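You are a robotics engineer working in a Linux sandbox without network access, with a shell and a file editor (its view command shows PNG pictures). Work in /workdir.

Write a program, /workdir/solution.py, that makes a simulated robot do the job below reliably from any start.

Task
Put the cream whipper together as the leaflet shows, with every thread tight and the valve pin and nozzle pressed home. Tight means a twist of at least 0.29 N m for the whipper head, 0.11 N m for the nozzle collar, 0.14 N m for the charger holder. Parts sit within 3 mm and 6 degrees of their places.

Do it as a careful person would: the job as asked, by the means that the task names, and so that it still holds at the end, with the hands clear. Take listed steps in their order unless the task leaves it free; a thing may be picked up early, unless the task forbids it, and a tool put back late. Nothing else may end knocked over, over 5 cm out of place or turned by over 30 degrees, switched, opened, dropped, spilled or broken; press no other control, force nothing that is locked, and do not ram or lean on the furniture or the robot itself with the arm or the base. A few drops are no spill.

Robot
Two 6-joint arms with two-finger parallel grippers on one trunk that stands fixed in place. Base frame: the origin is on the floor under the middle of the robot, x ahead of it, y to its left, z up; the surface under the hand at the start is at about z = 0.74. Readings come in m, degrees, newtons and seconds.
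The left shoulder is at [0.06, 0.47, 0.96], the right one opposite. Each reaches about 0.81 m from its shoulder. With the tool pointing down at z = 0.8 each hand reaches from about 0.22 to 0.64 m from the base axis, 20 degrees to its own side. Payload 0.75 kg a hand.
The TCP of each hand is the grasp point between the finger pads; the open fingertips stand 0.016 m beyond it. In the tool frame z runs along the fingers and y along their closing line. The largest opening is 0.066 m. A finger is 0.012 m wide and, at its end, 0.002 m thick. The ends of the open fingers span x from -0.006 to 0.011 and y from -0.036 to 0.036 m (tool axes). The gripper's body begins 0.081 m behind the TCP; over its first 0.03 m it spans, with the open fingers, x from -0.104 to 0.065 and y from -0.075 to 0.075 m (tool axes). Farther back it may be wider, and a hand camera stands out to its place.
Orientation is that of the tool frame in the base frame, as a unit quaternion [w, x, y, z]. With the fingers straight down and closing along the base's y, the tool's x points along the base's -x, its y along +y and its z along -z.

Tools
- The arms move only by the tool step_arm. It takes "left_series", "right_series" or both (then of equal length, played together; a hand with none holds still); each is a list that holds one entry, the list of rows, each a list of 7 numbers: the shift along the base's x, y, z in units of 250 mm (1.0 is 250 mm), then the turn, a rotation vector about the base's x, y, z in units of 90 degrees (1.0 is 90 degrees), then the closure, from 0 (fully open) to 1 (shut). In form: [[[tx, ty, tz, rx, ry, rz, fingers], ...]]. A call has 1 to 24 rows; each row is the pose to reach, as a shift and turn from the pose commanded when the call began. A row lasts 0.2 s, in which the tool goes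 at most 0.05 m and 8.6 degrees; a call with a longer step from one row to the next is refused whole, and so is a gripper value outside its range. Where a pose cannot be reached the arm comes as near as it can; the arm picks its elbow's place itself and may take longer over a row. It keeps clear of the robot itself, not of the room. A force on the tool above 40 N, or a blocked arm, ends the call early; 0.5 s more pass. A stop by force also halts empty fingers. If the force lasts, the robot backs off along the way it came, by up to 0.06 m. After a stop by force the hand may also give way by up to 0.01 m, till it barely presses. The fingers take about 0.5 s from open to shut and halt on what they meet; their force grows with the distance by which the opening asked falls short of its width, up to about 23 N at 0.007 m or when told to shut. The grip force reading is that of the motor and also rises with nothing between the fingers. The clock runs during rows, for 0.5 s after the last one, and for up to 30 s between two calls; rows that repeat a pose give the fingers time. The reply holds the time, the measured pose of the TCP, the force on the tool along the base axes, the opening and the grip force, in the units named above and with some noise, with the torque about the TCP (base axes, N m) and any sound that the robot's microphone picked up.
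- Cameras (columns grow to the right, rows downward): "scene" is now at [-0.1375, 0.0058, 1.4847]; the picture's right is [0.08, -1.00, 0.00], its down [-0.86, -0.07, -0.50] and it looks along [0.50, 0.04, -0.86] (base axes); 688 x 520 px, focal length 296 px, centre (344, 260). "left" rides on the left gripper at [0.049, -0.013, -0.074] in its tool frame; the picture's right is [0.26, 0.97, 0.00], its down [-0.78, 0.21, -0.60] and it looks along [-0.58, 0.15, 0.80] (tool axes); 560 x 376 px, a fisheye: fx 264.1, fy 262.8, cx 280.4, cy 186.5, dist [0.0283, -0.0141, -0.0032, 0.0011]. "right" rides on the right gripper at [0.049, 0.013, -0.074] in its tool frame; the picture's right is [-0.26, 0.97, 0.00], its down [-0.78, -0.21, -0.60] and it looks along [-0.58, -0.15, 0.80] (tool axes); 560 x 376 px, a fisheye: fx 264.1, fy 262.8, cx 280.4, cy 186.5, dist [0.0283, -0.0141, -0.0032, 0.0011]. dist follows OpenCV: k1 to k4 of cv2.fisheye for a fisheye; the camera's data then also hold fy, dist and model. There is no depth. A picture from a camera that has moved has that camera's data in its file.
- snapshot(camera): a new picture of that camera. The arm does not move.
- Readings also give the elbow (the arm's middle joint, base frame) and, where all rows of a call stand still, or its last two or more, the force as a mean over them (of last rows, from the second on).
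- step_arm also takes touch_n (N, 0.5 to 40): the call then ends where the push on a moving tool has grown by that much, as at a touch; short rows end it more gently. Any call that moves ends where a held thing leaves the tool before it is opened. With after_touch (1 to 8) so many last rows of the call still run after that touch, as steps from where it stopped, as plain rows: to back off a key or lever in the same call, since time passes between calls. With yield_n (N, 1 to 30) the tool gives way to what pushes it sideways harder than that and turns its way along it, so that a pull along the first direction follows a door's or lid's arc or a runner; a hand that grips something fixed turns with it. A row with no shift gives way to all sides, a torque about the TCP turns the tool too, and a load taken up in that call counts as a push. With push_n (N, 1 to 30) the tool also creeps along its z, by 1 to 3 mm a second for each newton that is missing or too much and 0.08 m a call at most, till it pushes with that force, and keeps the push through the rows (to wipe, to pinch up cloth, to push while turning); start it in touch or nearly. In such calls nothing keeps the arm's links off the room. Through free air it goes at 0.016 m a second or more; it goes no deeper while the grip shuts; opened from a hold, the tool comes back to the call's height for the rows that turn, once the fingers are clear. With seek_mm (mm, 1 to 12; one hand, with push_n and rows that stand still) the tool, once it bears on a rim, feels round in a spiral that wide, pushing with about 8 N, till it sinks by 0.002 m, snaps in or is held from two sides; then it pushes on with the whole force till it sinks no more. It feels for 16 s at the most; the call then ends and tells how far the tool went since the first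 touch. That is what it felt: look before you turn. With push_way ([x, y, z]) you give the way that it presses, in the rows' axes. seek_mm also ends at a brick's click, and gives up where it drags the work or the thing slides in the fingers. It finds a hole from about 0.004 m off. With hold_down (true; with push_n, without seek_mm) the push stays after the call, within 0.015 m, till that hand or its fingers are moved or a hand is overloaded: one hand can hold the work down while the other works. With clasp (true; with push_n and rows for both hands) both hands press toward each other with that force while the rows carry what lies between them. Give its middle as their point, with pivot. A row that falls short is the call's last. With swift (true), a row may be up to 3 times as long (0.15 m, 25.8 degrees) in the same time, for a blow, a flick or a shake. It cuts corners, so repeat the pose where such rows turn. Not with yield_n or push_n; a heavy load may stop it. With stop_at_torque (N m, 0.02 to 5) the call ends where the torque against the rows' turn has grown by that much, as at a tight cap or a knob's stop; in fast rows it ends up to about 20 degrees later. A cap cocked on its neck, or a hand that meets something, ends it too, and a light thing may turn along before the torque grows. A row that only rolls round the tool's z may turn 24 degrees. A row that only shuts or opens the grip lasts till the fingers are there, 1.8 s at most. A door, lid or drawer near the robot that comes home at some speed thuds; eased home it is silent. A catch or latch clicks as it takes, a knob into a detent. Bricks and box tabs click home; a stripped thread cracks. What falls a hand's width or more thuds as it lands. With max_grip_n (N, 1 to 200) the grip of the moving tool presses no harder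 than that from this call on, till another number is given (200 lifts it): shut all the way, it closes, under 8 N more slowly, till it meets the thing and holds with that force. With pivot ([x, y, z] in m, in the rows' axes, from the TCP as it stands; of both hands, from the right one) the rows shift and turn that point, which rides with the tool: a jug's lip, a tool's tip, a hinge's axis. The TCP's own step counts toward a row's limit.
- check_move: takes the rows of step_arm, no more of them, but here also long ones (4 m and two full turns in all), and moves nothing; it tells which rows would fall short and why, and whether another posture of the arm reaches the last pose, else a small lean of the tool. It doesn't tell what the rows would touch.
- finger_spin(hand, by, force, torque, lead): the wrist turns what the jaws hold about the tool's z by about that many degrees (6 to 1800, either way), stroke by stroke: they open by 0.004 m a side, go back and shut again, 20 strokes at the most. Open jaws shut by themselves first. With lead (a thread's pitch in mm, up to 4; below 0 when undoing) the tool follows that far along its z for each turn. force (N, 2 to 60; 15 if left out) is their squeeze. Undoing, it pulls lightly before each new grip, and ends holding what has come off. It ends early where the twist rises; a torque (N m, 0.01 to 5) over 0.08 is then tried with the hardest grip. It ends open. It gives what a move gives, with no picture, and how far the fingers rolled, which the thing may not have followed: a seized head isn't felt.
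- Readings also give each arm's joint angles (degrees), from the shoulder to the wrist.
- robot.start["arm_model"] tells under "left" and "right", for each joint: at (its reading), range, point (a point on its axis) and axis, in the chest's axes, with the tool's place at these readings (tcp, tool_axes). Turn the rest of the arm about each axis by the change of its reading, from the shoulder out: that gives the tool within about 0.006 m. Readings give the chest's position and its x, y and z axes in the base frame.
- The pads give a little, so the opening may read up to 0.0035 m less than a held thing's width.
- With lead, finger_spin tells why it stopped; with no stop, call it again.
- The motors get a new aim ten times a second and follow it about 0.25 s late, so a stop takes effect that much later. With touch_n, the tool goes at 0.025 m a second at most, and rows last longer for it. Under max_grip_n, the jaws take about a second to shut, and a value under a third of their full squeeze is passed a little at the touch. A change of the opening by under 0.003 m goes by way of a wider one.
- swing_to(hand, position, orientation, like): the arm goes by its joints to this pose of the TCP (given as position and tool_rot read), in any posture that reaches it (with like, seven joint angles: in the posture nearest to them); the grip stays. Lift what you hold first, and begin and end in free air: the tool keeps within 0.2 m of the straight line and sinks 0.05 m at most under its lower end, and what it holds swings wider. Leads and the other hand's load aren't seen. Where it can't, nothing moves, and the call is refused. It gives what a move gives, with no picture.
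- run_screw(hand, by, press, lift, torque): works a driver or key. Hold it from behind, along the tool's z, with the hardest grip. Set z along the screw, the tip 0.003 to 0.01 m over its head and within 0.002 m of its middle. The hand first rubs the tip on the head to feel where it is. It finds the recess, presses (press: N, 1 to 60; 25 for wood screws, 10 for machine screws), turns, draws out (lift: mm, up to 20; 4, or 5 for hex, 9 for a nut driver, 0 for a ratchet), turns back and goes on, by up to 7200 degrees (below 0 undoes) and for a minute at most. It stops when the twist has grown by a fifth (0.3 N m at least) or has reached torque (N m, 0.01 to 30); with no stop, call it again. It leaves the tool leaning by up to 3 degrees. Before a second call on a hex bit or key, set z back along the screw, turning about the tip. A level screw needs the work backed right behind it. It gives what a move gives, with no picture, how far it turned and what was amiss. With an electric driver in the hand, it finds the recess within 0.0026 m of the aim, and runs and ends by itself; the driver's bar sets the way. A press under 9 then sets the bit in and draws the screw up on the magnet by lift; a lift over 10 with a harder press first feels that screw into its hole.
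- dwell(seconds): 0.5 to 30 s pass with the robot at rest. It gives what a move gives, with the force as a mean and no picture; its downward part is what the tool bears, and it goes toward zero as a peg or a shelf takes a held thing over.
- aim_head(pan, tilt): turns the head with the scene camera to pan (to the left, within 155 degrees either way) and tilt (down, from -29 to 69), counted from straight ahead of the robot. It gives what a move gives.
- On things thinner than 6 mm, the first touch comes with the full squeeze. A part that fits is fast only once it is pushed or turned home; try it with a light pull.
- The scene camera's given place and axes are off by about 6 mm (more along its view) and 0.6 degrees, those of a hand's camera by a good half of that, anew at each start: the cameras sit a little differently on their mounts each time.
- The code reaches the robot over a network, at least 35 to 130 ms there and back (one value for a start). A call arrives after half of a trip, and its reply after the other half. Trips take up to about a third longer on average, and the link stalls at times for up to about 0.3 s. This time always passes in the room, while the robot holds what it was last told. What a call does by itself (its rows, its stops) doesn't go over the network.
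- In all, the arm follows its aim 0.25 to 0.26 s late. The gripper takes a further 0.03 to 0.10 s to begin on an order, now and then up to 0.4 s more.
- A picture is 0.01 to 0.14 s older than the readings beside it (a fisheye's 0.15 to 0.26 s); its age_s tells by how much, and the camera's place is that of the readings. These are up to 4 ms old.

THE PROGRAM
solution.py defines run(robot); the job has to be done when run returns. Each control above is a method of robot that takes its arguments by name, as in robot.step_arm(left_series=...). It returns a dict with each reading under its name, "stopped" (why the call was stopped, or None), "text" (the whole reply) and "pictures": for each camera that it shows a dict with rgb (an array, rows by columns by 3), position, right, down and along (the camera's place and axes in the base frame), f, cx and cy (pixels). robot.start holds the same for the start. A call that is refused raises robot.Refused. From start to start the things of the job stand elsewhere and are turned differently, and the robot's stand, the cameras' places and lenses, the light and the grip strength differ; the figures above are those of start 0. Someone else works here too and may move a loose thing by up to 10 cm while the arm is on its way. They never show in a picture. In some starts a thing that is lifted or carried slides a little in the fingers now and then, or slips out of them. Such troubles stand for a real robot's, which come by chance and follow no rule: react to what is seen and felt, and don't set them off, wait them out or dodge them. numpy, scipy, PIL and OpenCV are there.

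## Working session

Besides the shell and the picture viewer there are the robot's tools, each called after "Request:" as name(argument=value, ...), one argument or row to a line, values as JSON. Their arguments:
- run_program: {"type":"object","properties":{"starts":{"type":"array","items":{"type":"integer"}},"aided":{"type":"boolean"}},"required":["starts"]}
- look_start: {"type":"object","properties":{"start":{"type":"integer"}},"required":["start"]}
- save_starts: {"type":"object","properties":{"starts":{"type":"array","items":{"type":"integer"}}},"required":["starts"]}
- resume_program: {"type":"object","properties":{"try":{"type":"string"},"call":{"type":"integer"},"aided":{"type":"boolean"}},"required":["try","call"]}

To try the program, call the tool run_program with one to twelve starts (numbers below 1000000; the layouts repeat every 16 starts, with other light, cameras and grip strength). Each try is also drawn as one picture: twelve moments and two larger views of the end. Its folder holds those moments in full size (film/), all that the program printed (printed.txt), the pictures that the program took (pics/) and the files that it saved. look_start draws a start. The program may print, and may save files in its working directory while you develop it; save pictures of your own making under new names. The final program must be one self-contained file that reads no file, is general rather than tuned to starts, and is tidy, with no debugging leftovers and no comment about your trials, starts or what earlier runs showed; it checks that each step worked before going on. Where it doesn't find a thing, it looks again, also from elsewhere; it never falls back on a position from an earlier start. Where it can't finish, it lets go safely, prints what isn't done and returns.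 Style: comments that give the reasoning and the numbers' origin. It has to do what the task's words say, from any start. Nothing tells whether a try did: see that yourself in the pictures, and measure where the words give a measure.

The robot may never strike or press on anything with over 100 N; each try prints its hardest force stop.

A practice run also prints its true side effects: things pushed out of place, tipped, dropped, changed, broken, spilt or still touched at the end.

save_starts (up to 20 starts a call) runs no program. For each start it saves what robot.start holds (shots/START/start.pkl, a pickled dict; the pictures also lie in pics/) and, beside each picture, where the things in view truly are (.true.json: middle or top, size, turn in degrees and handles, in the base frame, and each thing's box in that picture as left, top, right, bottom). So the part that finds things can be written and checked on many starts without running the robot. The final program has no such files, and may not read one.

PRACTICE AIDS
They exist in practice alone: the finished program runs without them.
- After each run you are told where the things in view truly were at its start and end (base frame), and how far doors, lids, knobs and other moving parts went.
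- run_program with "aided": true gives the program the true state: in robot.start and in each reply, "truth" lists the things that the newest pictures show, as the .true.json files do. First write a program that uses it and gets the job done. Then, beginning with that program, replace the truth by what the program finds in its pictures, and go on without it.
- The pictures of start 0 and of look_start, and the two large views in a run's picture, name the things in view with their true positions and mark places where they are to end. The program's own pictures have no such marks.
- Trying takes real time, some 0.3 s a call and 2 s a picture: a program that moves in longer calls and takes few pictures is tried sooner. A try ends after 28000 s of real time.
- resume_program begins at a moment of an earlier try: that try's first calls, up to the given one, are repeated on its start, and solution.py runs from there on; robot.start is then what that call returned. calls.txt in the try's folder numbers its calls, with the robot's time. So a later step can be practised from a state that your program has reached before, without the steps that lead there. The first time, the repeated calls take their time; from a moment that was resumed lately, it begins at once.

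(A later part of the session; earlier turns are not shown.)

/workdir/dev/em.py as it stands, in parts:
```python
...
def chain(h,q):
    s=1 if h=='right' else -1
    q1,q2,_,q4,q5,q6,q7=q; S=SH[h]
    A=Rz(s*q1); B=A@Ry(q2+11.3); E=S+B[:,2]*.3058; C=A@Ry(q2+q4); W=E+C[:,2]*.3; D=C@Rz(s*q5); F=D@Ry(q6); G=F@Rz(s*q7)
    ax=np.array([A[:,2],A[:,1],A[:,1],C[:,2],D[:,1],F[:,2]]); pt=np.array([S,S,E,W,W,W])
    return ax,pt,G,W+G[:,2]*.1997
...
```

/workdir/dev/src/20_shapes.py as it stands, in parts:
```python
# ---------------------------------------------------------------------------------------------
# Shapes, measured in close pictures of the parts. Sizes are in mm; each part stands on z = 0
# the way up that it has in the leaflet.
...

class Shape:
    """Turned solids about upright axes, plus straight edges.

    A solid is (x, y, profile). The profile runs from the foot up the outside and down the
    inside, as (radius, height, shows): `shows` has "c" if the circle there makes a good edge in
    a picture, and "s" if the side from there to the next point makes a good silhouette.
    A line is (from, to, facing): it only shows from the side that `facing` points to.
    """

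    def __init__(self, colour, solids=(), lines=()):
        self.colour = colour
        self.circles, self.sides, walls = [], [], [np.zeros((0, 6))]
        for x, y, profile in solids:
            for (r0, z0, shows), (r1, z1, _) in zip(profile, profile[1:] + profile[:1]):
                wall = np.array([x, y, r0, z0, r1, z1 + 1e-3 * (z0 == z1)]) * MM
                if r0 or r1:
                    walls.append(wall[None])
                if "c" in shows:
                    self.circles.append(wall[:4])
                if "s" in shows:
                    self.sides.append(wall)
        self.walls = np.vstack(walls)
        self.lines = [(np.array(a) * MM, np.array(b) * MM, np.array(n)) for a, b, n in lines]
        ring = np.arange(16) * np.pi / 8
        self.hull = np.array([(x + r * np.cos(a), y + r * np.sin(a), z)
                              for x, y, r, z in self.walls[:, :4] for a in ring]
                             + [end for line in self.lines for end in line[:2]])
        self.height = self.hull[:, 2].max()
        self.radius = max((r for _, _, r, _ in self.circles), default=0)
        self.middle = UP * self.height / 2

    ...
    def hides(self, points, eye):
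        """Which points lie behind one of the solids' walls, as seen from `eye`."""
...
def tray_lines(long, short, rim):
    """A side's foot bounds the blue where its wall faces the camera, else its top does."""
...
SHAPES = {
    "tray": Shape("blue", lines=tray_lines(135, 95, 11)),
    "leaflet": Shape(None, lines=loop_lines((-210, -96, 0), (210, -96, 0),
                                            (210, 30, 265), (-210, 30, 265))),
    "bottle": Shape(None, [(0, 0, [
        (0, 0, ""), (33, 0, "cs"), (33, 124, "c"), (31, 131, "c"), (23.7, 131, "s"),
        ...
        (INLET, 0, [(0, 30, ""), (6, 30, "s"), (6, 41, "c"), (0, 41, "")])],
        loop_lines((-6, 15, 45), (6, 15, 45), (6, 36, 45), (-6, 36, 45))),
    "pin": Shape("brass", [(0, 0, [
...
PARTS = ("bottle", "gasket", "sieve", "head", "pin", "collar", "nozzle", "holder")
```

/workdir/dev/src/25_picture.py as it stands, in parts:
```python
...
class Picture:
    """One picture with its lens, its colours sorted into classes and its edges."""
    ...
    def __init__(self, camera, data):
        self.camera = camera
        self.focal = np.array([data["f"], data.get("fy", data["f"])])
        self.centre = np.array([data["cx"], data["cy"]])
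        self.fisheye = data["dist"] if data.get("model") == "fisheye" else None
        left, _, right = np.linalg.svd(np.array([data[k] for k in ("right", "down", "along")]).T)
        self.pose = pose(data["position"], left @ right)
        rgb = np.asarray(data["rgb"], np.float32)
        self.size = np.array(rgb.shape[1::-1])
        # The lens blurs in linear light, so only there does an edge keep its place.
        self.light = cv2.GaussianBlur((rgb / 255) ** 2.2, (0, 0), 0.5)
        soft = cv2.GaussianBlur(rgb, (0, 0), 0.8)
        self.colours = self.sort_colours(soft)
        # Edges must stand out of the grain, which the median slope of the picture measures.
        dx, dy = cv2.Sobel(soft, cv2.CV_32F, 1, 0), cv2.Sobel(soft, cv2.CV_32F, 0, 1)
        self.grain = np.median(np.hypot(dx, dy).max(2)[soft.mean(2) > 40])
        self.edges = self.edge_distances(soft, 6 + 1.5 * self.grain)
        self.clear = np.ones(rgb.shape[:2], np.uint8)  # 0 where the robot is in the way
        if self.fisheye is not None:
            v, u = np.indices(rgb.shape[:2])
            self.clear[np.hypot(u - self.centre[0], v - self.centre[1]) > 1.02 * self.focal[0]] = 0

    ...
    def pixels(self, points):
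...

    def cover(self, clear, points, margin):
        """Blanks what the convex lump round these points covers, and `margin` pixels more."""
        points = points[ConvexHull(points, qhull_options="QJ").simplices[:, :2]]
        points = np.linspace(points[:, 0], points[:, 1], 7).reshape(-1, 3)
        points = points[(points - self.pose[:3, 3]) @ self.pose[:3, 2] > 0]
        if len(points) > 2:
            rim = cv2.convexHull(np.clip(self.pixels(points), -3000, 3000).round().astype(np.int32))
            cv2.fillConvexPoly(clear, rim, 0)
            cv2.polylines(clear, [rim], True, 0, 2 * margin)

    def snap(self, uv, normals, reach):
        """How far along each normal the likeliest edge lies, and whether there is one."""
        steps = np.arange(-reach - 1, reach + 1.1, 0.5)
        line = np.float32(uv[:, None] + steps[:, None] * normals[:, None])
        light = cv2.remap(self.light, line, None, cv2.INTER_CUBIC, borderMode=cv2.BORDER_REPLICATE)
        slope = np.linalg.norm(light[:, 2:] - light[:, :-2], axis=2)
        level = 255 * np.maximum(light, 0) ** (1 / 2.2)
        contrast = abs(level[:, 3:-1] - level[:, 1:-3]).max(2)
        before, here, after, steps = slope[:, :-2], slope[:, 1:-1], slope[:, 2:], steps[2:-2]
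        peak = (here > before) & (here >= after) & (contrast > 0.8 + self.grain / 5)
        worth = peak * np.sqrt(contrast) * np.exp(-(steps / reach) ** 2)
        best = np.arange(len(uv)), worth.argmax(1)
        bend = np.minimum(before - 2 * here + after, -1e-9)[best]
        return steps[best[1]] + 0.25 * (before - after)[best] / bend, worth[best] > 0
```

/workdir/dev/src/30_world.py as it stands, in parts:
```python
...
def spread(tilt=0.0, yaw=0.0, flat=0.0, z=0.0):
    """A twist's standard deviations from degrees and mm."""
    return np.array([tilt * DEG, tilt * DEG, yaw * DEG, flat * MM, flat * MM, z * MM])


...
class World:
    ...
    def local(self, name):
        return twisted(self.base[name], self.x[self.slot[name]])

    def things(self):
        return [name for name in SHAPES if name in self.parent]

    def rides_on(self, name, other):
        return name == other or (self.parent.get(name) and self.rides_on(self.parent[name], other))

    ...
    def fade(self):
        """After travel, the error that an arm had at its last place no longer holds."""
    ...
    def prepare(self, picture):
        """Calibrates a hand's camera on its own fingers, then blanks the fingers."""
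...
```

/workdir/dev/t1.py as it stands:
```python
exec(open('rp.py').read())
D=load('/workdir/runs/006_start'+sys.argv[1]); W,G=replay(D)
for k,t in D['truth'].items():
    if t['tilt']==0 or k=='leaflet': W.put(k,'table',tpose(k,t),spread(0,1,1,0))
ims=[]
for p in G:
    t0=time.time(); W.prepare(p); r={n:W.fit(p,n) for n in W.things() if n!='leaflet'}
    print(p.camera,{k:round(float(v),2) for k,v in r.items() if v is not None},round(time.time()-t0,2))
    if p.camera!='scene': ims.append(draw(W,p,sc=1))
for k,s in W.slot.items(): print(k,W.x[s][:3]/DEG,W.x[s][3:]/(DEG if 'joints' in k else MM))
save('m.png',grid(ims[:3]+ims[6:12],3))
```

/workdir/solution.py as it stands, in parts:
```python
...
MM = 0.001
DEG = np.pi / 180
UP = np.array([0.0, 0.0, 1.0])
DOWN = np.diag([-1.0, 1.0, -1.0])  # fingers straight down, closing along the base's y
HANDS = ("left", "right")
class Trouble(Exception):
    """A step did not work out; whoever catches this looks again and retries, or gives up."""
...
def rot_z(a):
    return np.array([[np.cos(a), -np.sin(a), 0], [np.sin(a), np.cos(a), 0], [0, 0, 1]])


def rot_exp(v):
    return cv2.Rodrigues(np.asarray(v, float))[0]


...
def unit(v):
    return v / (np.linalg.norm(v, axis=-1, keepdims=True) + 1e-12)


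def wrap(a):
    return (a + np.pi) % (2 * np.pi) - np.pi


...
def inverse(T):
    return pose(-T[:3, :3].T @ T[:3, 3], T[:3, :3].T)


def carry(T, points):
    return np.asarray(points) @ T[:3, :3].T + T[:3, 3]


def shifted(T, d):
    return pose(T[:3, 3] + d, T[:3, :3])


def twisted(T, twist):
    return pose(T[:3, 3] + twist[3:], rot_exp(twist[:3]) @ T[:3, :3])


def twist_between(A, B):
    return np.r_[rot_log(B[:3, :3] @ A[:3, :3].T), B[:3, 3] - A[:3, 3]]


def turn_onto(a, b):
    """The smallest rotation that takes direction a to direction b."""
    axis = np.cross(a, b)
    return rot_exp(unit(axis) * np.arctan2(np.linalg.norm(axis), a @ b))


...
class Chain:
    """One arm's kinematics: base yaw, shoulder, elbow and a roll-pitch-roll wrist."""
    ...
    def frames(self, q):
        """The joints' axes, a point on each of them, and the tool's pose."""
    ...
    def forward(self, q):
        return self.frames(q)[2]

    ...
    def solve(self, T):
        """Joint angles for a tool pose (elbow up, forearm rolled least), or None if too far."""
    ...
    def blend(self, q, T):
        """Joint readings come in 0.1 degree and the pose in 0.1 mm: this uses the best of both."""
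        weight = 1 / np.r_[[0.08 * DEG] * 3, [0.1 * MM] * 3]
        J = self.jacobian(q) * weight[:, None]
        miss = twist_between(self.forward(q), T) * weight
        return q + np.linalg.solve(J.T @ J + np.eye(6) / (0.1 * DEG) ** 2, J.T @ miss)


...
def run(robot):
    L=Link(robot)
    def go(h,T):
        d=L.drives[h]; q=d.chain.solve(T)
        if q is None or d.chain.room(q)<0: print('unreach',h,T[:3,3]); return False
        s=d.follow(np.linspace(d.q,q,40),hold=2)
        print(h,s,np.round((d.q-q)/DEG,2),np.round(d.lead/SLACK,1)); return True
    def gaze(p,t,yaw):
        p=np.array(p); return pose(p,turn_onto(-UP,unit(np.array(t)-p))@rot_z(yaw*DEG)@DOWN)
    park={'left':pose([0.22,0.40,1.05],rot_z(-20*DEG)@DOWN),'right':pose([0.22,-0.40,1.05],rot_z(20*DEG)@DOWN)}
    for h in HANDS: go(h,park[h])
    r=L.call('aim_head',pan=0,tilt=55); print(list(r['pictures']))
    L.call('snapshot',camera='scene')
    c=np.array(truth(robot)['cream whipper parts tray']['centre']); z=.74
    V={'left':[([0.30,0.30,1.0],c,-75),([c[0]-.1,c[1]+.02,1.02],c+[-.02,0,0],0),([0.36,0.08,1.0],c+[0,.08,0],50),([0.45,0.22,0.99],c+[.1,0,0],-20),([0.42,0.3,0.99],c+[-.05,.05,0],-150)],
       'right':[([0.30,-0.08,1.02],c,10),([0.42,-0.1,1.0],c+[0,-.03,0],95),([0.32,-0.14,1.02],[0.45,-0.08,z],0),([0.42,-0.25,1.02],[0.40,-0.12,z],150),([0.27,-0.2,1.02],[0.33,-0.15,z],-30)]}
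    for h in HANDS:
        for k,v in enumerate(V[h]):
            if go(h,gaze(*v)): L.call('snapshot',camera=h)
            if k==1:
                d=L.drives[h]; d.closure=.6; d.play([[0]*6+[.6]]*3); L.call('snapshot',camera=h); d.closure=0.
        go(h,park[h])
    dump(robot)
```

View /workdir/pics/m.png

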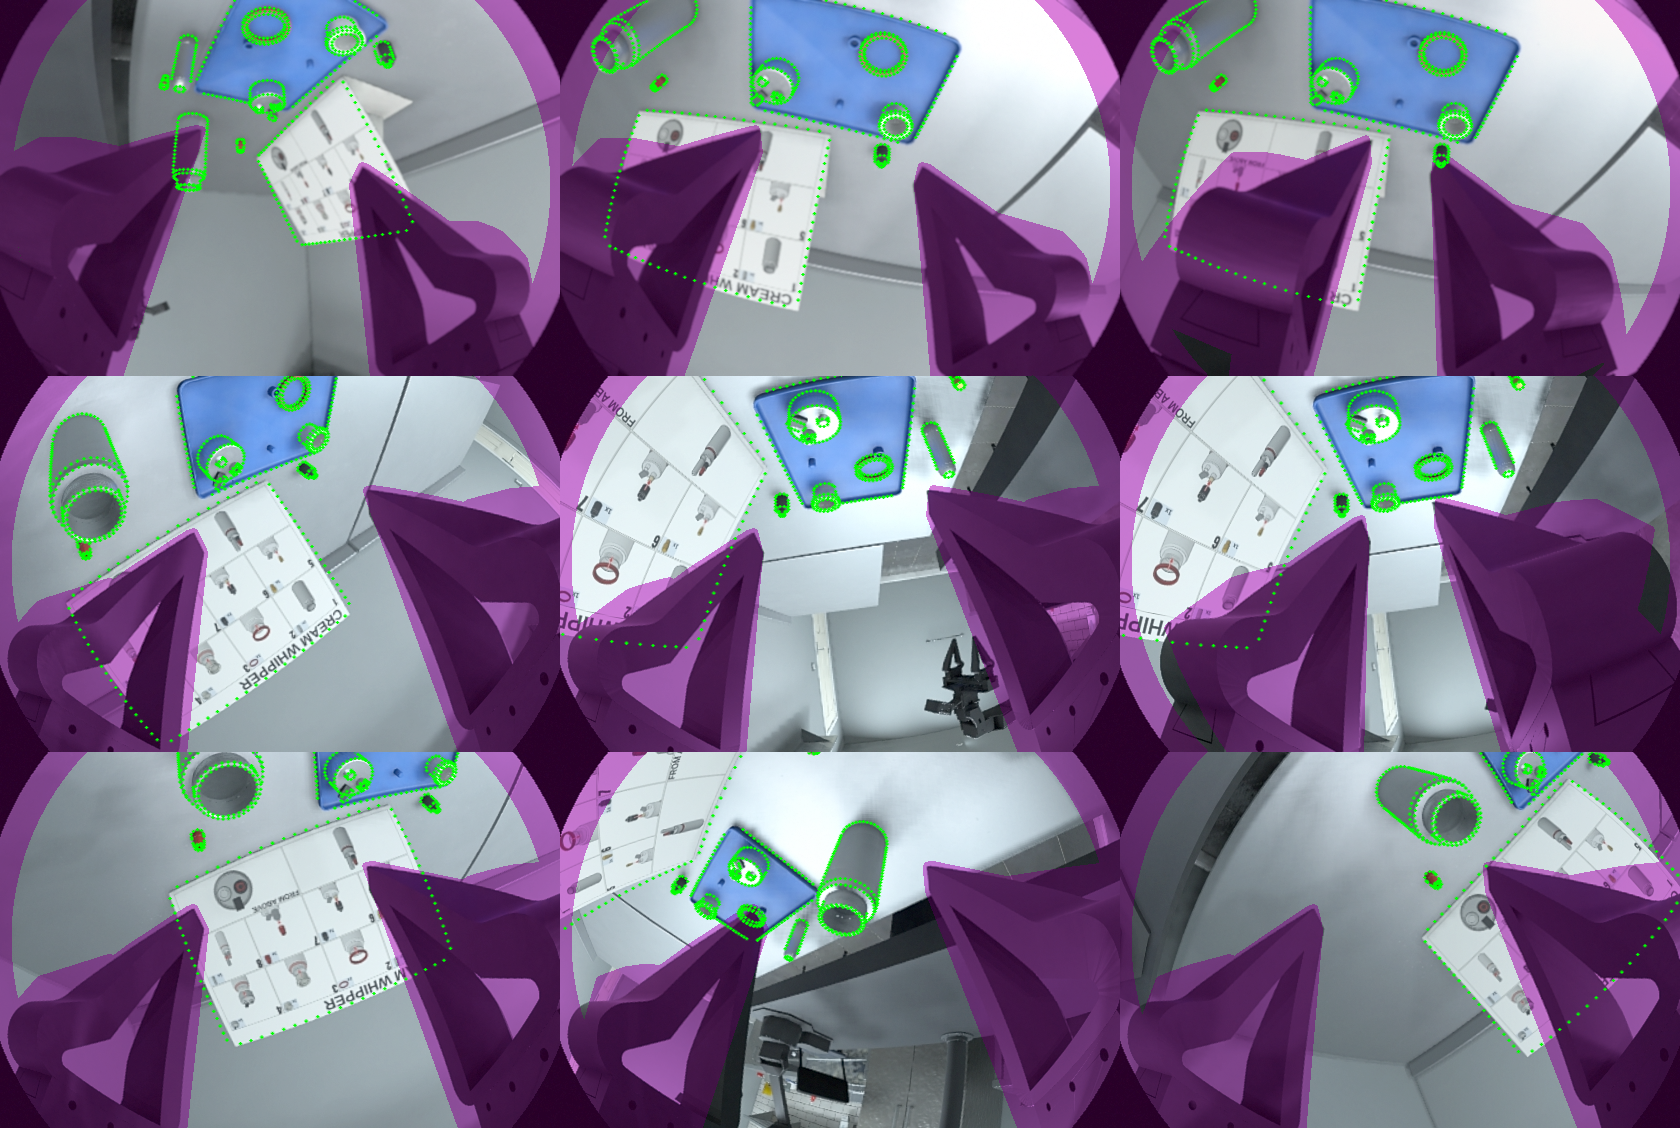

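```bash
cd /workdir/dev && python3 - <<'E'
import re
p='src/25_picture.py'; s=open(p).read()
a=s.index('    def cover('); b=s.index('    def snap(')
s=s[:a]+'''    def cover(self, clear, points, margin):
        """Blanks what the convex lump round these points covers, and `margin` pixels more."""
        # The outline is convex on a flat film; a fisheye then bends its sides.
        eye = self.pose[:3, 3]
        toward = turn_onto(UP, unit(points.mean(0) - eye))
        X = (points - eye) @ toward
        X = X / np.maximum(X[:, 2:], MM)
        rim = X[ConvexHull(X[:, :2]).vertices]
        rim = np.linspace(unit(rim), unit(np.roll(rim, -1, 0)), 8, axis=1).reshape(-1, 3)
        if toward[:, 2] @ self.pose[:3, 2] > 0:
            rim = np.clip(self.pixels(eye + rim @ toward.T), -3000, 3000).round().astype(np.int32)
            cv2.fillPoly(clear, [rim], 0)
            cv2.polylines(clear, [rim], True, 0, 2 * margin)

'''+s[b:]
s=s.replace('1.02 * self.focal[0]','1.06 * self.focal[0]')
open(p,'w').write(s)
p='src/20_shapes.py'; s=open(p).read()
s=s.replace('''    def __init__(self, colour, solids=(), lines=()):
        self.colour = colour
''','''    def __init__(self, colour, solids=(), lines=(), blocks=()):
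        self.colour, self.blocks = colour, list(blocks)
''').replace('''                if "s" in shows:
                    self.sides.append(wall)
''','''                if "s" in shows:
                    self.sides.append(wall)
                if z1 > z0 and r0:
                    self.blocks.append(block((x, x), (y, y), (z0, z1), max(r0, r1)))
''').replace('''class Shape:''','''def block(x, y, z, rounding=0, R=np.eye(3)):
    """A box to keep clear of, by its spans in mm; `rounding` widens it all round its z."""
    spans = np.array([x, y, z]) * MM
    return pose(R @ spans.mean(1), R), np.ptp(spans, axis=1) / 2, rounding * MM


class Shape:''')
s=s.replace('''Shape("blue", lines=tray_lines(135, 95, 11)),''','''Shape("blue", lines=tray_lines(135, 95, 11), blocks=[
        block((-135, 135), (-95, 95), (0, 4)),
        *(block((-133, 133), (y, y), (0, 11), 2) for y in (-93, 93)),
        *(block((x, x), (-93, 93), (0, 11), 2) for x in (-133, 133))]),''')
s=s.replace('''(210, 30, 265), (-210, 30, 265))),''','''(210, 30, 265), (-210, 30, 265)), blocks=[
        block((-210, 210), (-96, 97), (0, 10)),
        block((-210, 210), (-87, -30), (-41, 255), 0, rot_exp([-25.4 * DEG, 0, 0]))]),''')
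s=s.replace('''(6, 36, 45), (-6, 36, 45))),''','''(6, 36, 45), (-6, 36, 45)),
        [block((-6, 6), (15, 36), (30, 45))]),''')
open(p,'w').write(s)
E
cat > src/40_drive.py <<'E'


# ---------------------------------------------------------------------------------------------
# Driving the joints.
# ---------------------------------------------------------------------------------------------

# A joint stands still until its aim leads it by this much (friction over stiffness, measured
# with slow steps to and fro). At the fingers that is up to 6 mm, so every row carries the lead.
SLACK = np.array([0.27, 0.78, 0.62, 0.30, 0.35, 0.35]) * DEG
OPEN = 0.066


class Drive:
    """Moves one arm along paths of joint angles, as the motors read them."""

    def __init__(self, link, hand):
        self.link, self.hand = link, hand
        start = link.robot.start
        self.chain = Chain(start["arm_model"][hand], np.array(start["chest position"]))
        self.closure = 0.0
        self.lead = np.zeros(6)  # how far each joint's aim is from where it would be at ease
        self.q = None
        self.read(start)

    def read(self, reply):
        w, x, y, z = reply[self.hand + "_tool_rot"]
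        T = pose(reply[self.hand + "_position"], Rotation.from_quat([x, y, z, w]).as_matrix())
        q = self.chain.blend(np.delete(reply[self.hand + "_joint angles"], 2) * DEG, T)
        if self.q is not None:
            self.lead = self.lead - (q - self.q)
        self.q = q
        self.width = reply[self.hand + "_gripper_width"]
        self.force = np.array(reply[self.hand + "_ft_force"])
        self.moment = np.array(reply[self.hand + "_moment"])

    def play(self, aims, **options):
        """Sends these joint aims as rows. Returns why the robot stopped early, or None."""
        now = self.chain.forward(self.q + self.lead)
        twists = [twist_between(now, self.chain.forward(aim)) for aim in aims]
        rows = [np.r_[t[3:] / 0.25, t[:3] / (90 * DEG), self.closure].tolist() for t in twists]
        lead, self.lead = self.lead, aims[-1] - self.q
        try:
            reply = self.link.call("step_arm", **{self.hand + "_series": [rows]}, **options)
        except self.link.robot.Refused as why:
            self.lead = lead
            raise Trouble(f"a move was refused: {why}") from why
        stop = reply["stopped"] or ("out of reach" if "out of reach" in reply["text"] else None)
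        if stop:
            self.lead = np.zeros(6)  # the robot has taken its aim back to where the arm is
        return stop

    def follow(self, path, pace=0.034, ease=True, **options):
        """Runs along a dense joint path at `pace` m a row. Returns why it stopped, or None."""
        path = np.array(path)
        poses = [self.chain.forward(q) for q in path]
        steps = np.array([twist_between(a, b) for a, b in zip(poses, poses[1:])])
        # A row may go 50 mm and 8.6 degrees; the rest is kept for the change of lead.
        cost = np.maximum(np.linalg.norm(steps[:, 3:], axis=1) / pace,
                          np.linalg.norm(steps[:, :3], axis=1) / (6 * DEG)) + 1e-9
        cost = np.r_[0, np.cumsum(cost)]
        marks = np.linspace(0, cost[-1], int(np.ceil(cost[-1])) + 1)
        knots = np.array([np.interp(marks, cost, path[:, j]) for j in range(6)]).T
        aims, lead, resting = [], np.clip(self.lead, -SLACK, SLACK), knots[0]
        for q in knots[1:]:
            # Joints that have under 0.03 degree to go are left where friction holds them.
            going = abs(q - resting) > 0.03 * DEG
            lead = np.where(going, SLACK * np.sign(q - resting), lead)
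            resting = np.where(going, q, resting)
            aims.append(resting + lead)
        # An aim that keeps leading would let the joint creep on: once there, take the lead off.
        aims += [aims[-1]] * 2 + [resting] * ease
        before = self.q
        for k in range(0, len(aims), 24):
            stop = self.play(aims[k:k + 24], **options)
            if stop:
                return stop
        if ease:
            # A joint that has moved its way is now at ease, wherever gravity has let it stop.
            moved = (self.q - before) * np.sign(lead) > 0.12 * DEG
            moved |= abs(self.q - before) > 2 * DEG
            self.lead = np.where(moved, 0, np.clip(self.lead, -SLACK, SLACK))
        return None

    def grip(self, opening, **options):
        self.closure = float(np.clip(1 - opening / OPEN, 0, 1))
        return self.play([self.q + self.lead] * 3, **options)


class Link:
    """The one door to the robot: every reply updates both arms' readings."""

    def __init__(self, robot):
        self.robot = robot
        self.drives = {hand: Drive(self, hand) for hand in HANDS}

    def call(self, tool, **arguments):
        reply = getattr(self.robot, tool)(**arguments)
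        if "left_position" in reply:
            for drive in self.drives.values():
                drive.read(reply)
        return reply
E
cat > src/50_arm.py <<'E'


# ---------------------------------------------------------------------------------------------
# Moving an arm in true coordinates, clear of everything that is known.
# ---------------------------------------------------------------------------------------------

def sheet(x, y, z, step):
    return np.stack(np.meshgrid(*(np.linspace(a, b, 1 + int(np.ceil((b - a) / step)))
                                  for a, b in (x, y, z))), -1).reshape(-1, 3)


# The gripper's body as the task gives it, the camera that stands out of it, and one finger
# (its second number counts outward from the pad).
BODY = np.vstack([sheet((-104, 65), (-75, 75), (-81, -81), 16),
                  sheet((-104, 65), (-75, 75), (-160, -120), 40),
                  sheet((34, 68), (-30, 30), (-66, -66), 16)]) * MM
FINGER = np.vstack([sheet(x, y, (z, z), 12) for x, y, z in (
    ((-2.5, 8), (0, 2.5), 16.5), ((-5, 10), (0, 6), 8), ((-8, 11), (0, 9), 0),
    ((-12, 13), (0, 14), -11), ((-17, 20), (0, 22), -25), ((-23, 27), (0, 30), -42),
    ((-32, 27), (0, 40), -62))]) * MM
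LINK_RADIUS = 0.05


class Room:
    """A snapshot of the obstacles, for quick distance checks."""

    def __init__(self, world, hand, ignore=()):
        blocks = [(world.pose(name) @ T, half, rounding) for name in world.things()
                  if name not in ignore and not world.rides_on(name, hand)
                  for T, half, rounding in SHAPES[name].blocks]
        other = world.pose(HANDS[hand == "left"])
        blocks += [(other @ T, half, rounding) for T, half, rounding in (
            block((-104, 68), (-75, 75), (-240, -66)), block((-30, 27), (-70, 70), (-66, 17)))]
        self.into = np.array([inverse(T) for T, _, _ in blocks])
        self.half = np.array([half for _, half, _ in blocks])[:, None]
        self.rounding = np.array([rounding for _, _, rounding in blocks])[:, None]
        self.table = world.pose("table")[2, 3]

    def distances(self, points):
        over = abs(points @ self.into[:, :3, :3].transpose(0, 2, 1) + self.into[:, None, :3, 3])
        over = np.maximum(over - self.half, 0)
        aside = np.maximum(np.hypot(over[..., 0], over[..., 1]) - self.rounding, 0)
        return np.hypot(aside, over[..., 2]).min(0)


class Arm:
    def __init__(self, world, hand):
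        self.world, self.hand = world, hand
        self.drive = world.link.drives[hand]
        self.chain = self.drive.chain

    def pose(self):
        return self.world.pose(self.hand)

    def errors(self):
        return (self.world.x[self.world.slot[self.hand + kind]] for kind in (" joints", " flex"))

    def joints(self, T, room=3 * DEG):
        """The readings at which the tool truly has this pose, or None if out of reach."""
        offsets, flex = self.errors()
        q = self.chain.solve(twisted(T, -flex))
        if q is None:
            return None
        q = wrap(q - offsets)
        return q if self.chain.room(q) > room else None

    def hand_points(self, opening):
        finger = FINGER + [0, opening / 2, 0]
        return np.vstack([finger, finger * [1, -1, 1], BODY])

    def clearance(self, room):
        """A function for the least gap between the arm, with its load, and anything else."""
        world, offsets = self.world, next(self.errors())
        points = np.vstack([self.hand_points(self.drive.width)] + [
            carry(inverse(self.pose()) @ world.pose(name), SHAPES[name].hull)
            for name in world.things() if world.rides_on(name, self.hand)])

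        def gap(q):
            _, joints, T = self.chain.frames(q + offsets)
            links = np.vstack([np.linspace(joints[2], joints[3], 6), joints[3] + 0.04 * T[:3, 2]])
            every = np.vstack([links, carry(T, points)])
            gaps = np.minimum(room.distances(every), every[:, 2] - room.table)
            return min(gaps[:len(links)].min() - LINK_RADIUS, gaps[len(links):].min())
        return gap

    def travel(self, goal, margin=0.03):
        """Goes to these joint readings through free air, by way of a raised pose if need be."""
        gap, start = self.clearance(Room(self.world, self.hand)), self.drive.q
        ends = [(self.chain.forward(q)[:3, 3], gap(q)) for q in (start, goal)]

        def leg(a, b):
            """The joint-straight path, if it keeps the margin; less only near a tighter end."""
            path = np.linspace(a, b, 3 + int(abs(b - a) @ [0.5, 0.5, 0.4, 0.2, 0.2, 0.12] / 0.012))
            for q in path[self.world.random.permutation(len(path))]:
                here = self.chain.forward(q)[:3, 3]
                if gap(q) < min(margin, *(0.8 * least + 0.2 * np.linalg.norm(here - end) - MM
                                          for end, least in ends)):
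                    return None
            return path

        def raised(q, by):
            """The hand drawn up, and toward the shoulder as far as reach demands."""
            T = self.chain.forward(q)
            inward = unit((self.chain.shoulder - T[:3, 3]) * [1, 1, 0])
            for pull in np.arange(0, 0.2, 0.02):
                up = self.chain.solve(shifted(T, by * UP + pull * inward))
                if up is not None and self.chain.room(np.r_[up[:5], 0]) > 4 * DEG:
                    return np.r_[up[:5], q[5]]
            return q

        lifts = sorted(((a, b) for a in (0, 0.04, 0.09, 0.15, 0.22, 0.3)
                        for b in (0, 0.04, 0.09, 0.15, 0.22, 0.3)), key=sum)
        for a, b in lifts:
            stops = [start, raised(start, a), raised(goal, b), goal]
            legs = []
            for ends_of_leg in zip(stops, stops[1:]):
                legs.append(leg(*ends_of_leg))
                if legs[-1] is None:
                    break
            else:
                self.check(self.drive.follow(np.vstack(legs)))
                return
        raise Trouble(f"no free way for the {self.hand} arm")

    def check(self, stop):
        self.world.fade()
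        if stop:
            raise Trouble(f"the {self.hand} arm was stopped: {stop}")

    def straight(self, T):
        """The joint path that takes the tool to T along a straight line."""
        here, path = self.pose(), [self.drive.q]
        twist = twist_between(here, T)
        steps = 1 + int(np.linalg.norm(twist[3:]) / 0.005 + np.linalg.norm(twist[:3]) / (3 * DEG))
        for k in range(1, steps + 1):
            q = self.joints(twisted(here, twist * k / steps), 0.0)
            if q is None or abs(q - path[-1]).max() > 20 * DEG:
                raise Trouble(f"the {self.hand} arm cannot go straight there")
            path.append(q)
        return path

    def line(self, T, pace=0.015, **options):
        self.check(self.drive.follow(self.straight(T), pace, **options))

    def miss(self, T):
        """How far the tool is from T; a degree counts as 1 mm."""
        twist = twist_between(self.pose(), T)
        return max(np.linalg.norm(twist[3:]), np.linalg.norm(twist[:3]) / DEG * MM)

    def settle(self, T, within=0.7 * MM):
        """Goes to T, then takes out what friction and gravity have left over."""
        for _ in range(5):
            if self.miss(T) < within:
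                break
            self.line(T)

    def attitudes(self, point, leans, yaws):
        """Tool attitudes with the fingers down, leaning away from the shoulder by `leans`."""
        away = unit((point - self.chain.shoulder) * [1, 1, 0])
        return [(lean, rot_exp(np.cross(away, UP) * lean) @ rot_z(yaw) @ DOWN)
                for lean in leans for yaw in yaws]

    def snapshot(self):
        reply = self.world.link.call("snapshot", camera=self.hand)
        picture = Picture(self.hand, reply["pictures"][self.hand])
        self.world.prepare(picture)
        return picture

    def gaze(self, point, far, yaws=np.arange(0, 360, 20) * DEG, ignore=()):
        """Brings the camera to about `far` from the point, with a free line of sight to it."""
        world, room = self.world, Room(self.world, self.hand)
        gap, eye = self.clearance(room), world.local(self.hand + " camera")[:3, 3]
        # The fingers leave the view free from 4 degrees outside the tool's z to 25 inside.
        sight = unit(np.array([-0.21, -4 * eye[1], 1]))
        options = []
        for lean, R in self.attitudes(point, np.array([0, 15, 30, 45]) * DEG, yaws):
            for more in (1, 1.2, 1.5):
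                T = pose(point - R @ (eye + more * far * sight), R)
                q = self.joints(T, 6 * DEG)
                if q is not None:
                    cost = lean + 2 * more + 0.2 * np.linalg.norm(q - self.drive.q)
                    options.append((cost, q, carry(T, eye)))
        others = [(SHAPES[name], inverse(world.pose(name))) for name in world.things()
                  if name not in ignore and not world.rides_on(name, self.hand)]
        around = point + 0.012 * np.array([[1, 0, 0], [-1, 0, 0], [0, 1, 0], [0, -1, 0]])
        for _, q, place in sorted(options, key=lambda option: option[0]):
            if gap(q) > 0.025 and not any(shape.hides(carry(into, around), carry(into, place)).any()
                                          for shape, into in others):
                self.travel(q)
                return self.snapshot()
        raise Trouble(f"the {self.hand} camera finds no view of {point.round(2)}")
E
cat > hook.py <<'E'


# ---- practice hook (never in the final file)
import pickle, time as _time, traceback
np.set_printoptions(precision=2,suppress=True,linewidth=200)
LOG=[]; WORLD=[]
NAMES=dict(bottle='whipper bottle',gasket='neck gasket',sieve='neck sieve',head='whipper head',pin='valve pin',collar='nozzle collar',nozzle='piping nozzle',holder='charger holder',tray='cream whipper parts tray',leaflet='cream whipper leaflet')
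_call0=Link.call
def _state():
    if not WORLD: return None
    W=WORLD[0]; return dict(x=W.x.copy(),cov=W.cov.astype(np.float32),base=dict(W.base),parent=dict(W.parent),last=dict(W.last))
def _call(self,tool,**a):
    t0=_time.time(); st=_state() if tool=='snapshot' else None
    r=_call0(self,tool,**a)
    LOG.append(dict(tool=tool,a=a,r=r,q={h:d.q.copy() for h,d in self.drives.items()},closure={h:d.closure for h,d in self.drives.items()},lead={h:d.lead.copy() for h,d in self.drives.items()},dt=_time.time()-t0,world=st))
    return r
Link.call=_call
_init0=World.__init__
def _init(self,*a): _init0(self,*a); WORLD[:]=[self]
World.__init__=_init
def dump(robot): pickle.dump(dict(start=robot.start,log=LOG,world=_state()),open('log.pkl','wb'))
def truth(robot):
    d={}
    for r in [robot.start]+[e['r'] for e in LOG]:
        for t in r.get('truth',[]) or []: d[t['name']]=t
    return {k:d[n] for k,n in NAMES.items() if n in d}
def tpose(k,t):
    R=rot_z(t['yaw']*DEG); c=np.array([*t['centre'][:2],t['foot_top_z'][0]-TABLE_Z])
    if k=='head': c=c-R@[0,.003,0]
    if k=='leaflet': c[2]=0
    return pose(c,R)
_NOTE=open('notes.txt','w')
def note(*a): print(len(LOG),*a,file=_NOTE,flush=True)
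def run(robot):
    try: main(robot)
    except Exception: print(traceback.format_exc()[-900:])
    finally: dump(robot)
E
cat > p5.py <<'E'
def begin(robot):
    L=Link(robot); W=World(L); A={h:Arm(W,h) for h in HANDS}
    for h in HANDS:
        s=1 if h=='left' else -1; d=L.drives[h]
        A[h].home=d.chain.solve(pose([0.22,s*0.40,1.08],rot_z(-s*20*DEG)@DOWN)); d.follow(np.linspace(d.q,A[h].home,40))
    L.call('aim_head',pan=0,tilt=55)
    p=Picture('scene',L.call('snapshot',camera='scene')['pictures']['scene'])
    for k,t in truth(robot).items():
        if t['tilt']==0 or k=='leaflet': W.put(k,'table',tpose(k,t),spread(0,1,1,0))
    return L,W,A
def fitall(W,p):
    r={n:W.fit(p,n) for n in W.things() if n!='leaflet'}
    note(p.camera,{k:round(float(v),2) for k,v in r.items() if v is not None}); return r
def main(robot):
    L,W,A=begin(robot)
    for h in ('right','left'):
        a=A[h]; c=W.pose('tray')[:3,3]
        for y in (0,80,-80,160):
            try: fitall(W,a.gaze(c,.3,np.array([y-10,y,y+10])*DEG,ignore=PARTS))
            except Trouble as e: note(e)
        for n in PARTS:
            if n not in W.parent: continue
            P=W.pose(n)[:3,3]
            if np.linalg.norm((P-a.chain.shoulder)[:2])>(.6 if h=='right' else .56): continue
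            if h=='left' and np.linalg.norm((P-A['right'].chain.shoulder)[:2])<.6: continue
            for y in ((0,90,-90,180) if n in('head','bottle') else (30,-120)):
                try:
                    H=SHAPES[n].height
                    fitall(W,a.gaze(P+UP*max(H/2,H-.015),.135,np.array([y-20,y,y+20])*DEG,ignore=[n]))
                    T=shifted(a.pose(),[.002,-.002,.003]); m=[]
                    if y==30:
                        for k in range(3): a.line(T); m.append(twist_between(a.pose(),T)[3:]/MM)
                        note('settle',*m)
                except Trouble as e: note(n,e)
        a.travel(a.home)
E
cat > build.sh <<'E'
#!/bin/sh
# usage: build.sh [probe.py]  (no argument: the final file)
cd /workdir/dev
if [ -n "$1" ]; then cat src/*.py hook.py "$1" > ../solution.py; else cat src/*.py > ../solution.py; fi
python3 -c "compile(open('/workdir/solution.py').read(),'s','exec')"
E
chmod +x build.sh; ./build.sh p5.py; export OMP_NUM_THREADS=1 OPENBLAS_NUM_THREADS=1; python3 t1.py 1 | head -4; rm -f ba1.pkl ba2_*.pkl
```

```text
scene {'tray': 1.0, 'bottle': 0.84, 'gasket': 0.98, 'sieve': 0.87, 'head': 0.74, 'pin': 0.85, 'collar': 0.85, 'nozzle': 0.88, 'holder': 1.0} 0.34
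left {'tray': 0.79, 'bottle': 0.71, 'gasket': 0.4, 'sieve': 0.39, 'head': 0.38, 'pin': 0.75, 'collar': 0.21, 'nozzle': 0.54, 'holder': 0.75} 0.5
left {'tray': 0.51, 'bottle': 0.48, 'gasket': 0.0, 'sieve': 0.45, 'head': 0.33, 'collar': 0.35, 'nozzle': 0.82} 0.51
left {'tray': 0.97, 'bottle': 0.73, 'gasket': 0.93, 'sieve': 0.84, 'head': 0.61, 'nozzle': 0.82} 0.26
```

Request:
run_program(
  starts=[1,4,7],
  aided=true,
)

```text
start 1: the program ran to its end; ended at 185 s after 74 calls; force stops 0; side effects: none; picture: runs/007_start1/film.png
truly, at the start (base frame, m): whipper bottle middle [0.341, -0.13, 0.816], turned 74.0 degrees; neck gasket middle [0.368, 0.174, 0.748], turned 97.0 degrees; neck sieve middle [0.458, 0.22, 0.76], turned -56.0 degrees; whipper head middle [0.441, 0.036, 0.766], turned -134.0 degrees; valve pin middle [0.263, 0.008, 0.751], turned 65.0 degrees; nozzle collar middle [0.539, 0.224, 0.76], turned -19.0 degrees; piping nozzle middle [0.479, -0.192, 0.755], turned -83.0 degrees; charger holder middle [0.281, 0.103, 0.783], turned 51.0 degrees; cream whipper parts tray middle [0.41, 0.13, 0.749], turned -90.0 degrees; cream whipper leaflet middle [0.645, -0.07, 0.873], turned -85.0 degrees
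truly, at the end (base frame, m): whipper bottle middle [0.341, -0.13, 0.816], turned 74.0 degrees; neck gasket middle [0.368, 0.174, 0.748], turned 97.0 degrees; neck sieve middle [0.458, 0.22, 0.76], turned -56.0 degrees; whipper head middle [0.441, 0.036, 0.766], turned -134.0 degrees; valve pin middle [0.263, 0.008, 0.751], turned 65.0 degrees; nozzle collar middle [0.539, 0.224, 0.76], turned -19.0 degrees; piping nozzle middle [0.479, -0.192, 0.755], turned -83.0 degrees; charger holder middle [0.281, 0.103, 0.783], turned 51.0 degrees

start 4: the program ran to its end; ended at 206 s after 84 calls; force stops 0; side effects: none; picture: runs/007_start4/film.png
truly, at the start (base frame, m): whipper bottle middle [0.467, -0.193, 0.816], turned 86.0 degrees; neck gasket middle [0.356, 0.18, 0.748], turned 170.0 degrees; neck sieve middle [0.499, -0.057, 0.756], turned 41.0 degrees; whipper head middle [0.339, -0.043, 0.762], turned 108.0 degrees; valve pin middle [0.309, 0.018, 0.751], turned -54.0 degrees; nozzle collar middle [0.432, 0.319, 0.76], turned 149.0 degrees; piping nozzle middle [0.428, 0.197, 0.759], turned 180.0 degrees; charger holder middle [0.459, -0.126, 0.783], turned 147.0 degrees; cream whipper parts tray middle [0.417, 0.134, 0.749], turned -91.0 degrees; cream whipper leaflet middle [0.665, -0.061, 0.873], turned -93.0 degrees
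truly, at the end (base frame, m): whipper bottle middle [0.467, -0.193, 0.816], turned 86.0 degrees; neck gasket middle [0.356, 0.18, 0.748], turned 170.0 degrees; neck sieve middle [0.499, -0.057, 0.756], turned 41.0 degrees; whipper head middle [0.339, -0.043, 0.762], turned 108.0 degrees; valve pin middle [0.309, 0.018, 0.751], turned -54.0 degrees; nozzle collar middle [0.432, 0.319, 0.76], turned 149.0 degrees; piping nozzle middle [0.428, 0.197, 0.759], turned 180.0 degrees; charger holder middle [0.459, -0.126, 0.783], turned 147.0 degrees

start 7: the program ran to its end; ended at 242 s after 95 calls; force stops 0; side effects: none; picture: runs/007_start7/film.png
truly, at the start (base frame, m): whipper bottle middle [0.316, -0.14, 0.816], turned -7.0 degrees; neck gasket middle [0.29, 0.281, 0.744], turned 24.0 degrees; neck sieve middle [0.308, 0.116, 0.76], turned 172.0 degrees; whipper head middle [0.436, -0.113, 0.762], turned -43.0 degrees; valve pin middle [0.297, -0.063, 0.751], turned 145.0 degrees; nozzle collar middle [0.502, 0.145, 0.76], turned -128.0 degrees; piping nozzle middle [0.364, -0.07, 0.755], turned -19.0 degrees; charger holder middle [0.379, 0.273, 0.783], turned -11.0 degrees; cream whipper parts tray middle [0.36, 0.08, 0.749], turned -90.0 degrees; cream whipper leaflet middle [0.614, -0.146, 0.873], turned -85.0 degrees
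truly, at the end (base frame, m): whipper bottle middle [0.316, -0.14, 0.816], turned -7.0 degrees; neck gasket middle [0.29, 0.281, 0.744], turned 24.0 degrees; neck sieve middle [0.308, 0.116, 0.76], turned 172.0 degrees; whipper head middle [0.436, -0.113, 0.762], turned -43.0 degrees; valve pin middle [0.297, -0.063, 0.751], turned 145.0 degrees; nozzle collar middle [0.502, 0.145, 0.76], turned -128.0 degrees; piping nozzle middle [0.364, -0.07, 0.755], turned -19.0 degrees; charger holder middle [0.379, 0.273, 0.783], turned -11.0 degrees
```

```bash
cd /workdir && cat runs/007_start1/notes.txt; grep -h -v '{' runs/007_start4/notes.txt runs/007_start7/notes.txt; head -8 runs/007_start7/notes.txt
```

```text
6 right {'tray': 0.98, 'gasket': 0.94, 'sieve': 0.95, 'head': 0.7, 'collar': 0.83}
8 right {'tray': 0.96, 'gasket': 0.92, 'sieve': 0.87, 'head': 0.59, 'collar': 0.83, 'holder': 0.96}
11 right {'tray': 0.88, 'bottle': 0.67, 'gasket': 0.86, 'head': 0.64, 'collar': 0.91, 'nozzle': 0.81, 'holder': 0.92}
14 right {'tray': 1.0, 'gasket': 0.93, 'sieve': 0.9, 'head': 0.59, 'collar': 0.81, 'holder': 0.91}
17 right {'tray': 1.0, 'bottle': 0.73, 'pin': 0.85, 'nozzle': 0.72, 'holder': 0.97}
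19 right {'tray': 1.0, 'bottle': 0.88, 'gasket': 0.92, 'sieve': 0.88, 'head': 0.55, 'collar': 0.8, 'nozzle': 0.89}
22 right {'bottle': 0.68}
25 right {'tray': 0.98, 'bottle': 0.77, 'gasket': 0.94, 'sieve': 0.89, 'head': 0.55, 'pin': 0.86}
27 right {'tray': 0.95, 'gasket': 0.0, 'sieve': 0.39, 'head': 0.73, 'pin': 0.81, 'collar': 0.82, 'holder': 0.76}
30 settle [-0.01  5.26  2.94] [ 0.62 -4.02 -1.88] [0.26 3.3  3.11]
33 right {'pin': 0.92}
36 right {'nozzle': 0.88}
39 settle [-1.6  -2.61 -0.67] [3.68 1.29 3.72] [-2.17 -2.75 -0.63]
42 right {'nozzle': 0.85}
45 left {'tray': 0.89, 'gasket': 0.78, 'sieve': 0.71, 'head': 0.53, 'collar': 0.57}
47 left {'tray': 1.0, 'gasket': 0.88, 'sieve': 0.78, 'holder': 0.91}
50 left {'tray': 0.9, 'gasket': 0.79, 'sieve': 0.83, 'head': 0.61, 'pin': 0.41, 'collar': 0.9, 'nozzle': 0.5, 'holder': 0.7}
52 left {'tray': 0.98, 'bottle': 0.56, 'gasket': 0.81, 'sieve': 0.62, 'head': 0.35, 'nozzle': 0.75, 'holder': 0.98}
55 left {'tray': 0.93, 'gasket': 0.68, 'sieve': 0.83, 'collar': 0.8}
58 settle [-1.61  3.05 -3.  ] [ 3.66 -2.49  2.67] [-2.03  1.77 -2.38]
60 left {'tray': 0.97, 'bottle': 0.54, 'gasket': 0.71, 'sieve': 0.64, 'head': 0.43, 'nozzle': 0.39}
62 left {'tray': 0.61, 'sieve': 0.58, 'collar': 0.79}
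65 settle [ 0.75  2.18 -1.22] [ 0.1  -0.82 -1.3 ] [ 0.    1.91 -0.64]
67 left {'tray': 1.0, 'bottle': 0.38, 'gasket': 0.72, 'sieve': 0.67, 'head': 0.53, 'collar': 0.7, 'nozzle': 0.71}
70 left {'collar': 0.93}
73 settle [ 0.11  2.21 -1.32] [ 0.46 -1.67 -1.18] [ 0.07  4.07 -2.14]
73 collar no free way for the left arm
73 holder no free way for the left arm
73 holder no free way for the left arm
41 settle [-1.99  2.77  4.87] [ 1.78 -1.67  3.92] [-0.31  3.18  6.2 ]
49 settle [-0.    0.2   1.23] [-0.1   0.5  -0.96] [-0.59  0.2  -1.78]
67 settle [-0.44  0.46 -0.19] [ 1.43  0.23 -0.38] [-1.24 -0.45  0.17]
74 settle [ 0.61  1.96 -0.66] [ 0.44 -2.61  0.65] [-1.69  2.78  0.12]
81 settle [ 0.87 -0.35 -0.6 ] [-1.36  0.41 -0.55] [ 0.35 -0.64 -0.61]
36 pin the right camera finds no view of [ 0.3  -0.06  0.75]
46 settle [-1.67 -1.25  0.34] [ 3.89 -2.16  1.27] [-2.39 -2.17 -1.9 ]
66 settle [-3.72  3.16 -3.35] [ 3.47 -2.29  2.03] [-4.18  3.43 -2.47]
75 settle [-1.6  -0.7   0.58] [ 0.88 -0.31  1.99] [-0.81 -0.21  0.19]
83 settle [1.84 2.17 4.29] [ 0.14 -2.88  6.17] [-1.19  4.82 -0.86]
92 settle [ 0.19  0.91 -1.3 ] [-0.64 -1.42  1.64] [ 0.86  1.   -0.57]
6 right {'tray': 0.93, 'bottle': 0.65, 'gasket': 0.98, 'sieve': 0.82, 'head': 0.78, 'pin': 0.8, 'collar': 0.82, 'nozzle': 0.97, 'holder': 1.0}
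8 right {'tray': 0.96, 'sieve': 0.84, 'head': 0.59, 'collar': 0.92, 'holder': 0.95}
11 right {'tray': 1.0, 'bottle': 0.79, 'sieve': 0.89, 'head': 0.53, 'pin': 0.75, 'collar': 0.95, 'nozzle': 0.94}
14 right {'tray': 0.97, 'gasket': 0.96, 'sieve': 0.82, 'pin': 0.81, 'collar': 0.97}
17 right {'tray': 1.0, 'bottle': 0.74, 'sieve': 0.75, 'head': 0.62, 'pin': 0.75}
19 right {'tray': 0.96, 'bottle': 0.55, 'sieve': 0.83, 'head': 0.66, 'pin': 0.53, 'collar': 0.81, 'nozzle': 0.85, 'holder': 0.97}
22 right {'bottle': 0.88, 'head': 0.68, 'nozzle': 1.0}
25 right {'tray': 0.98, 'bottle': 0.56, 'sieve': 0.86, 'pin': 0.5, 'collar': 0.83, 'nozzle': 0.77, 'holder': 1.0}
```

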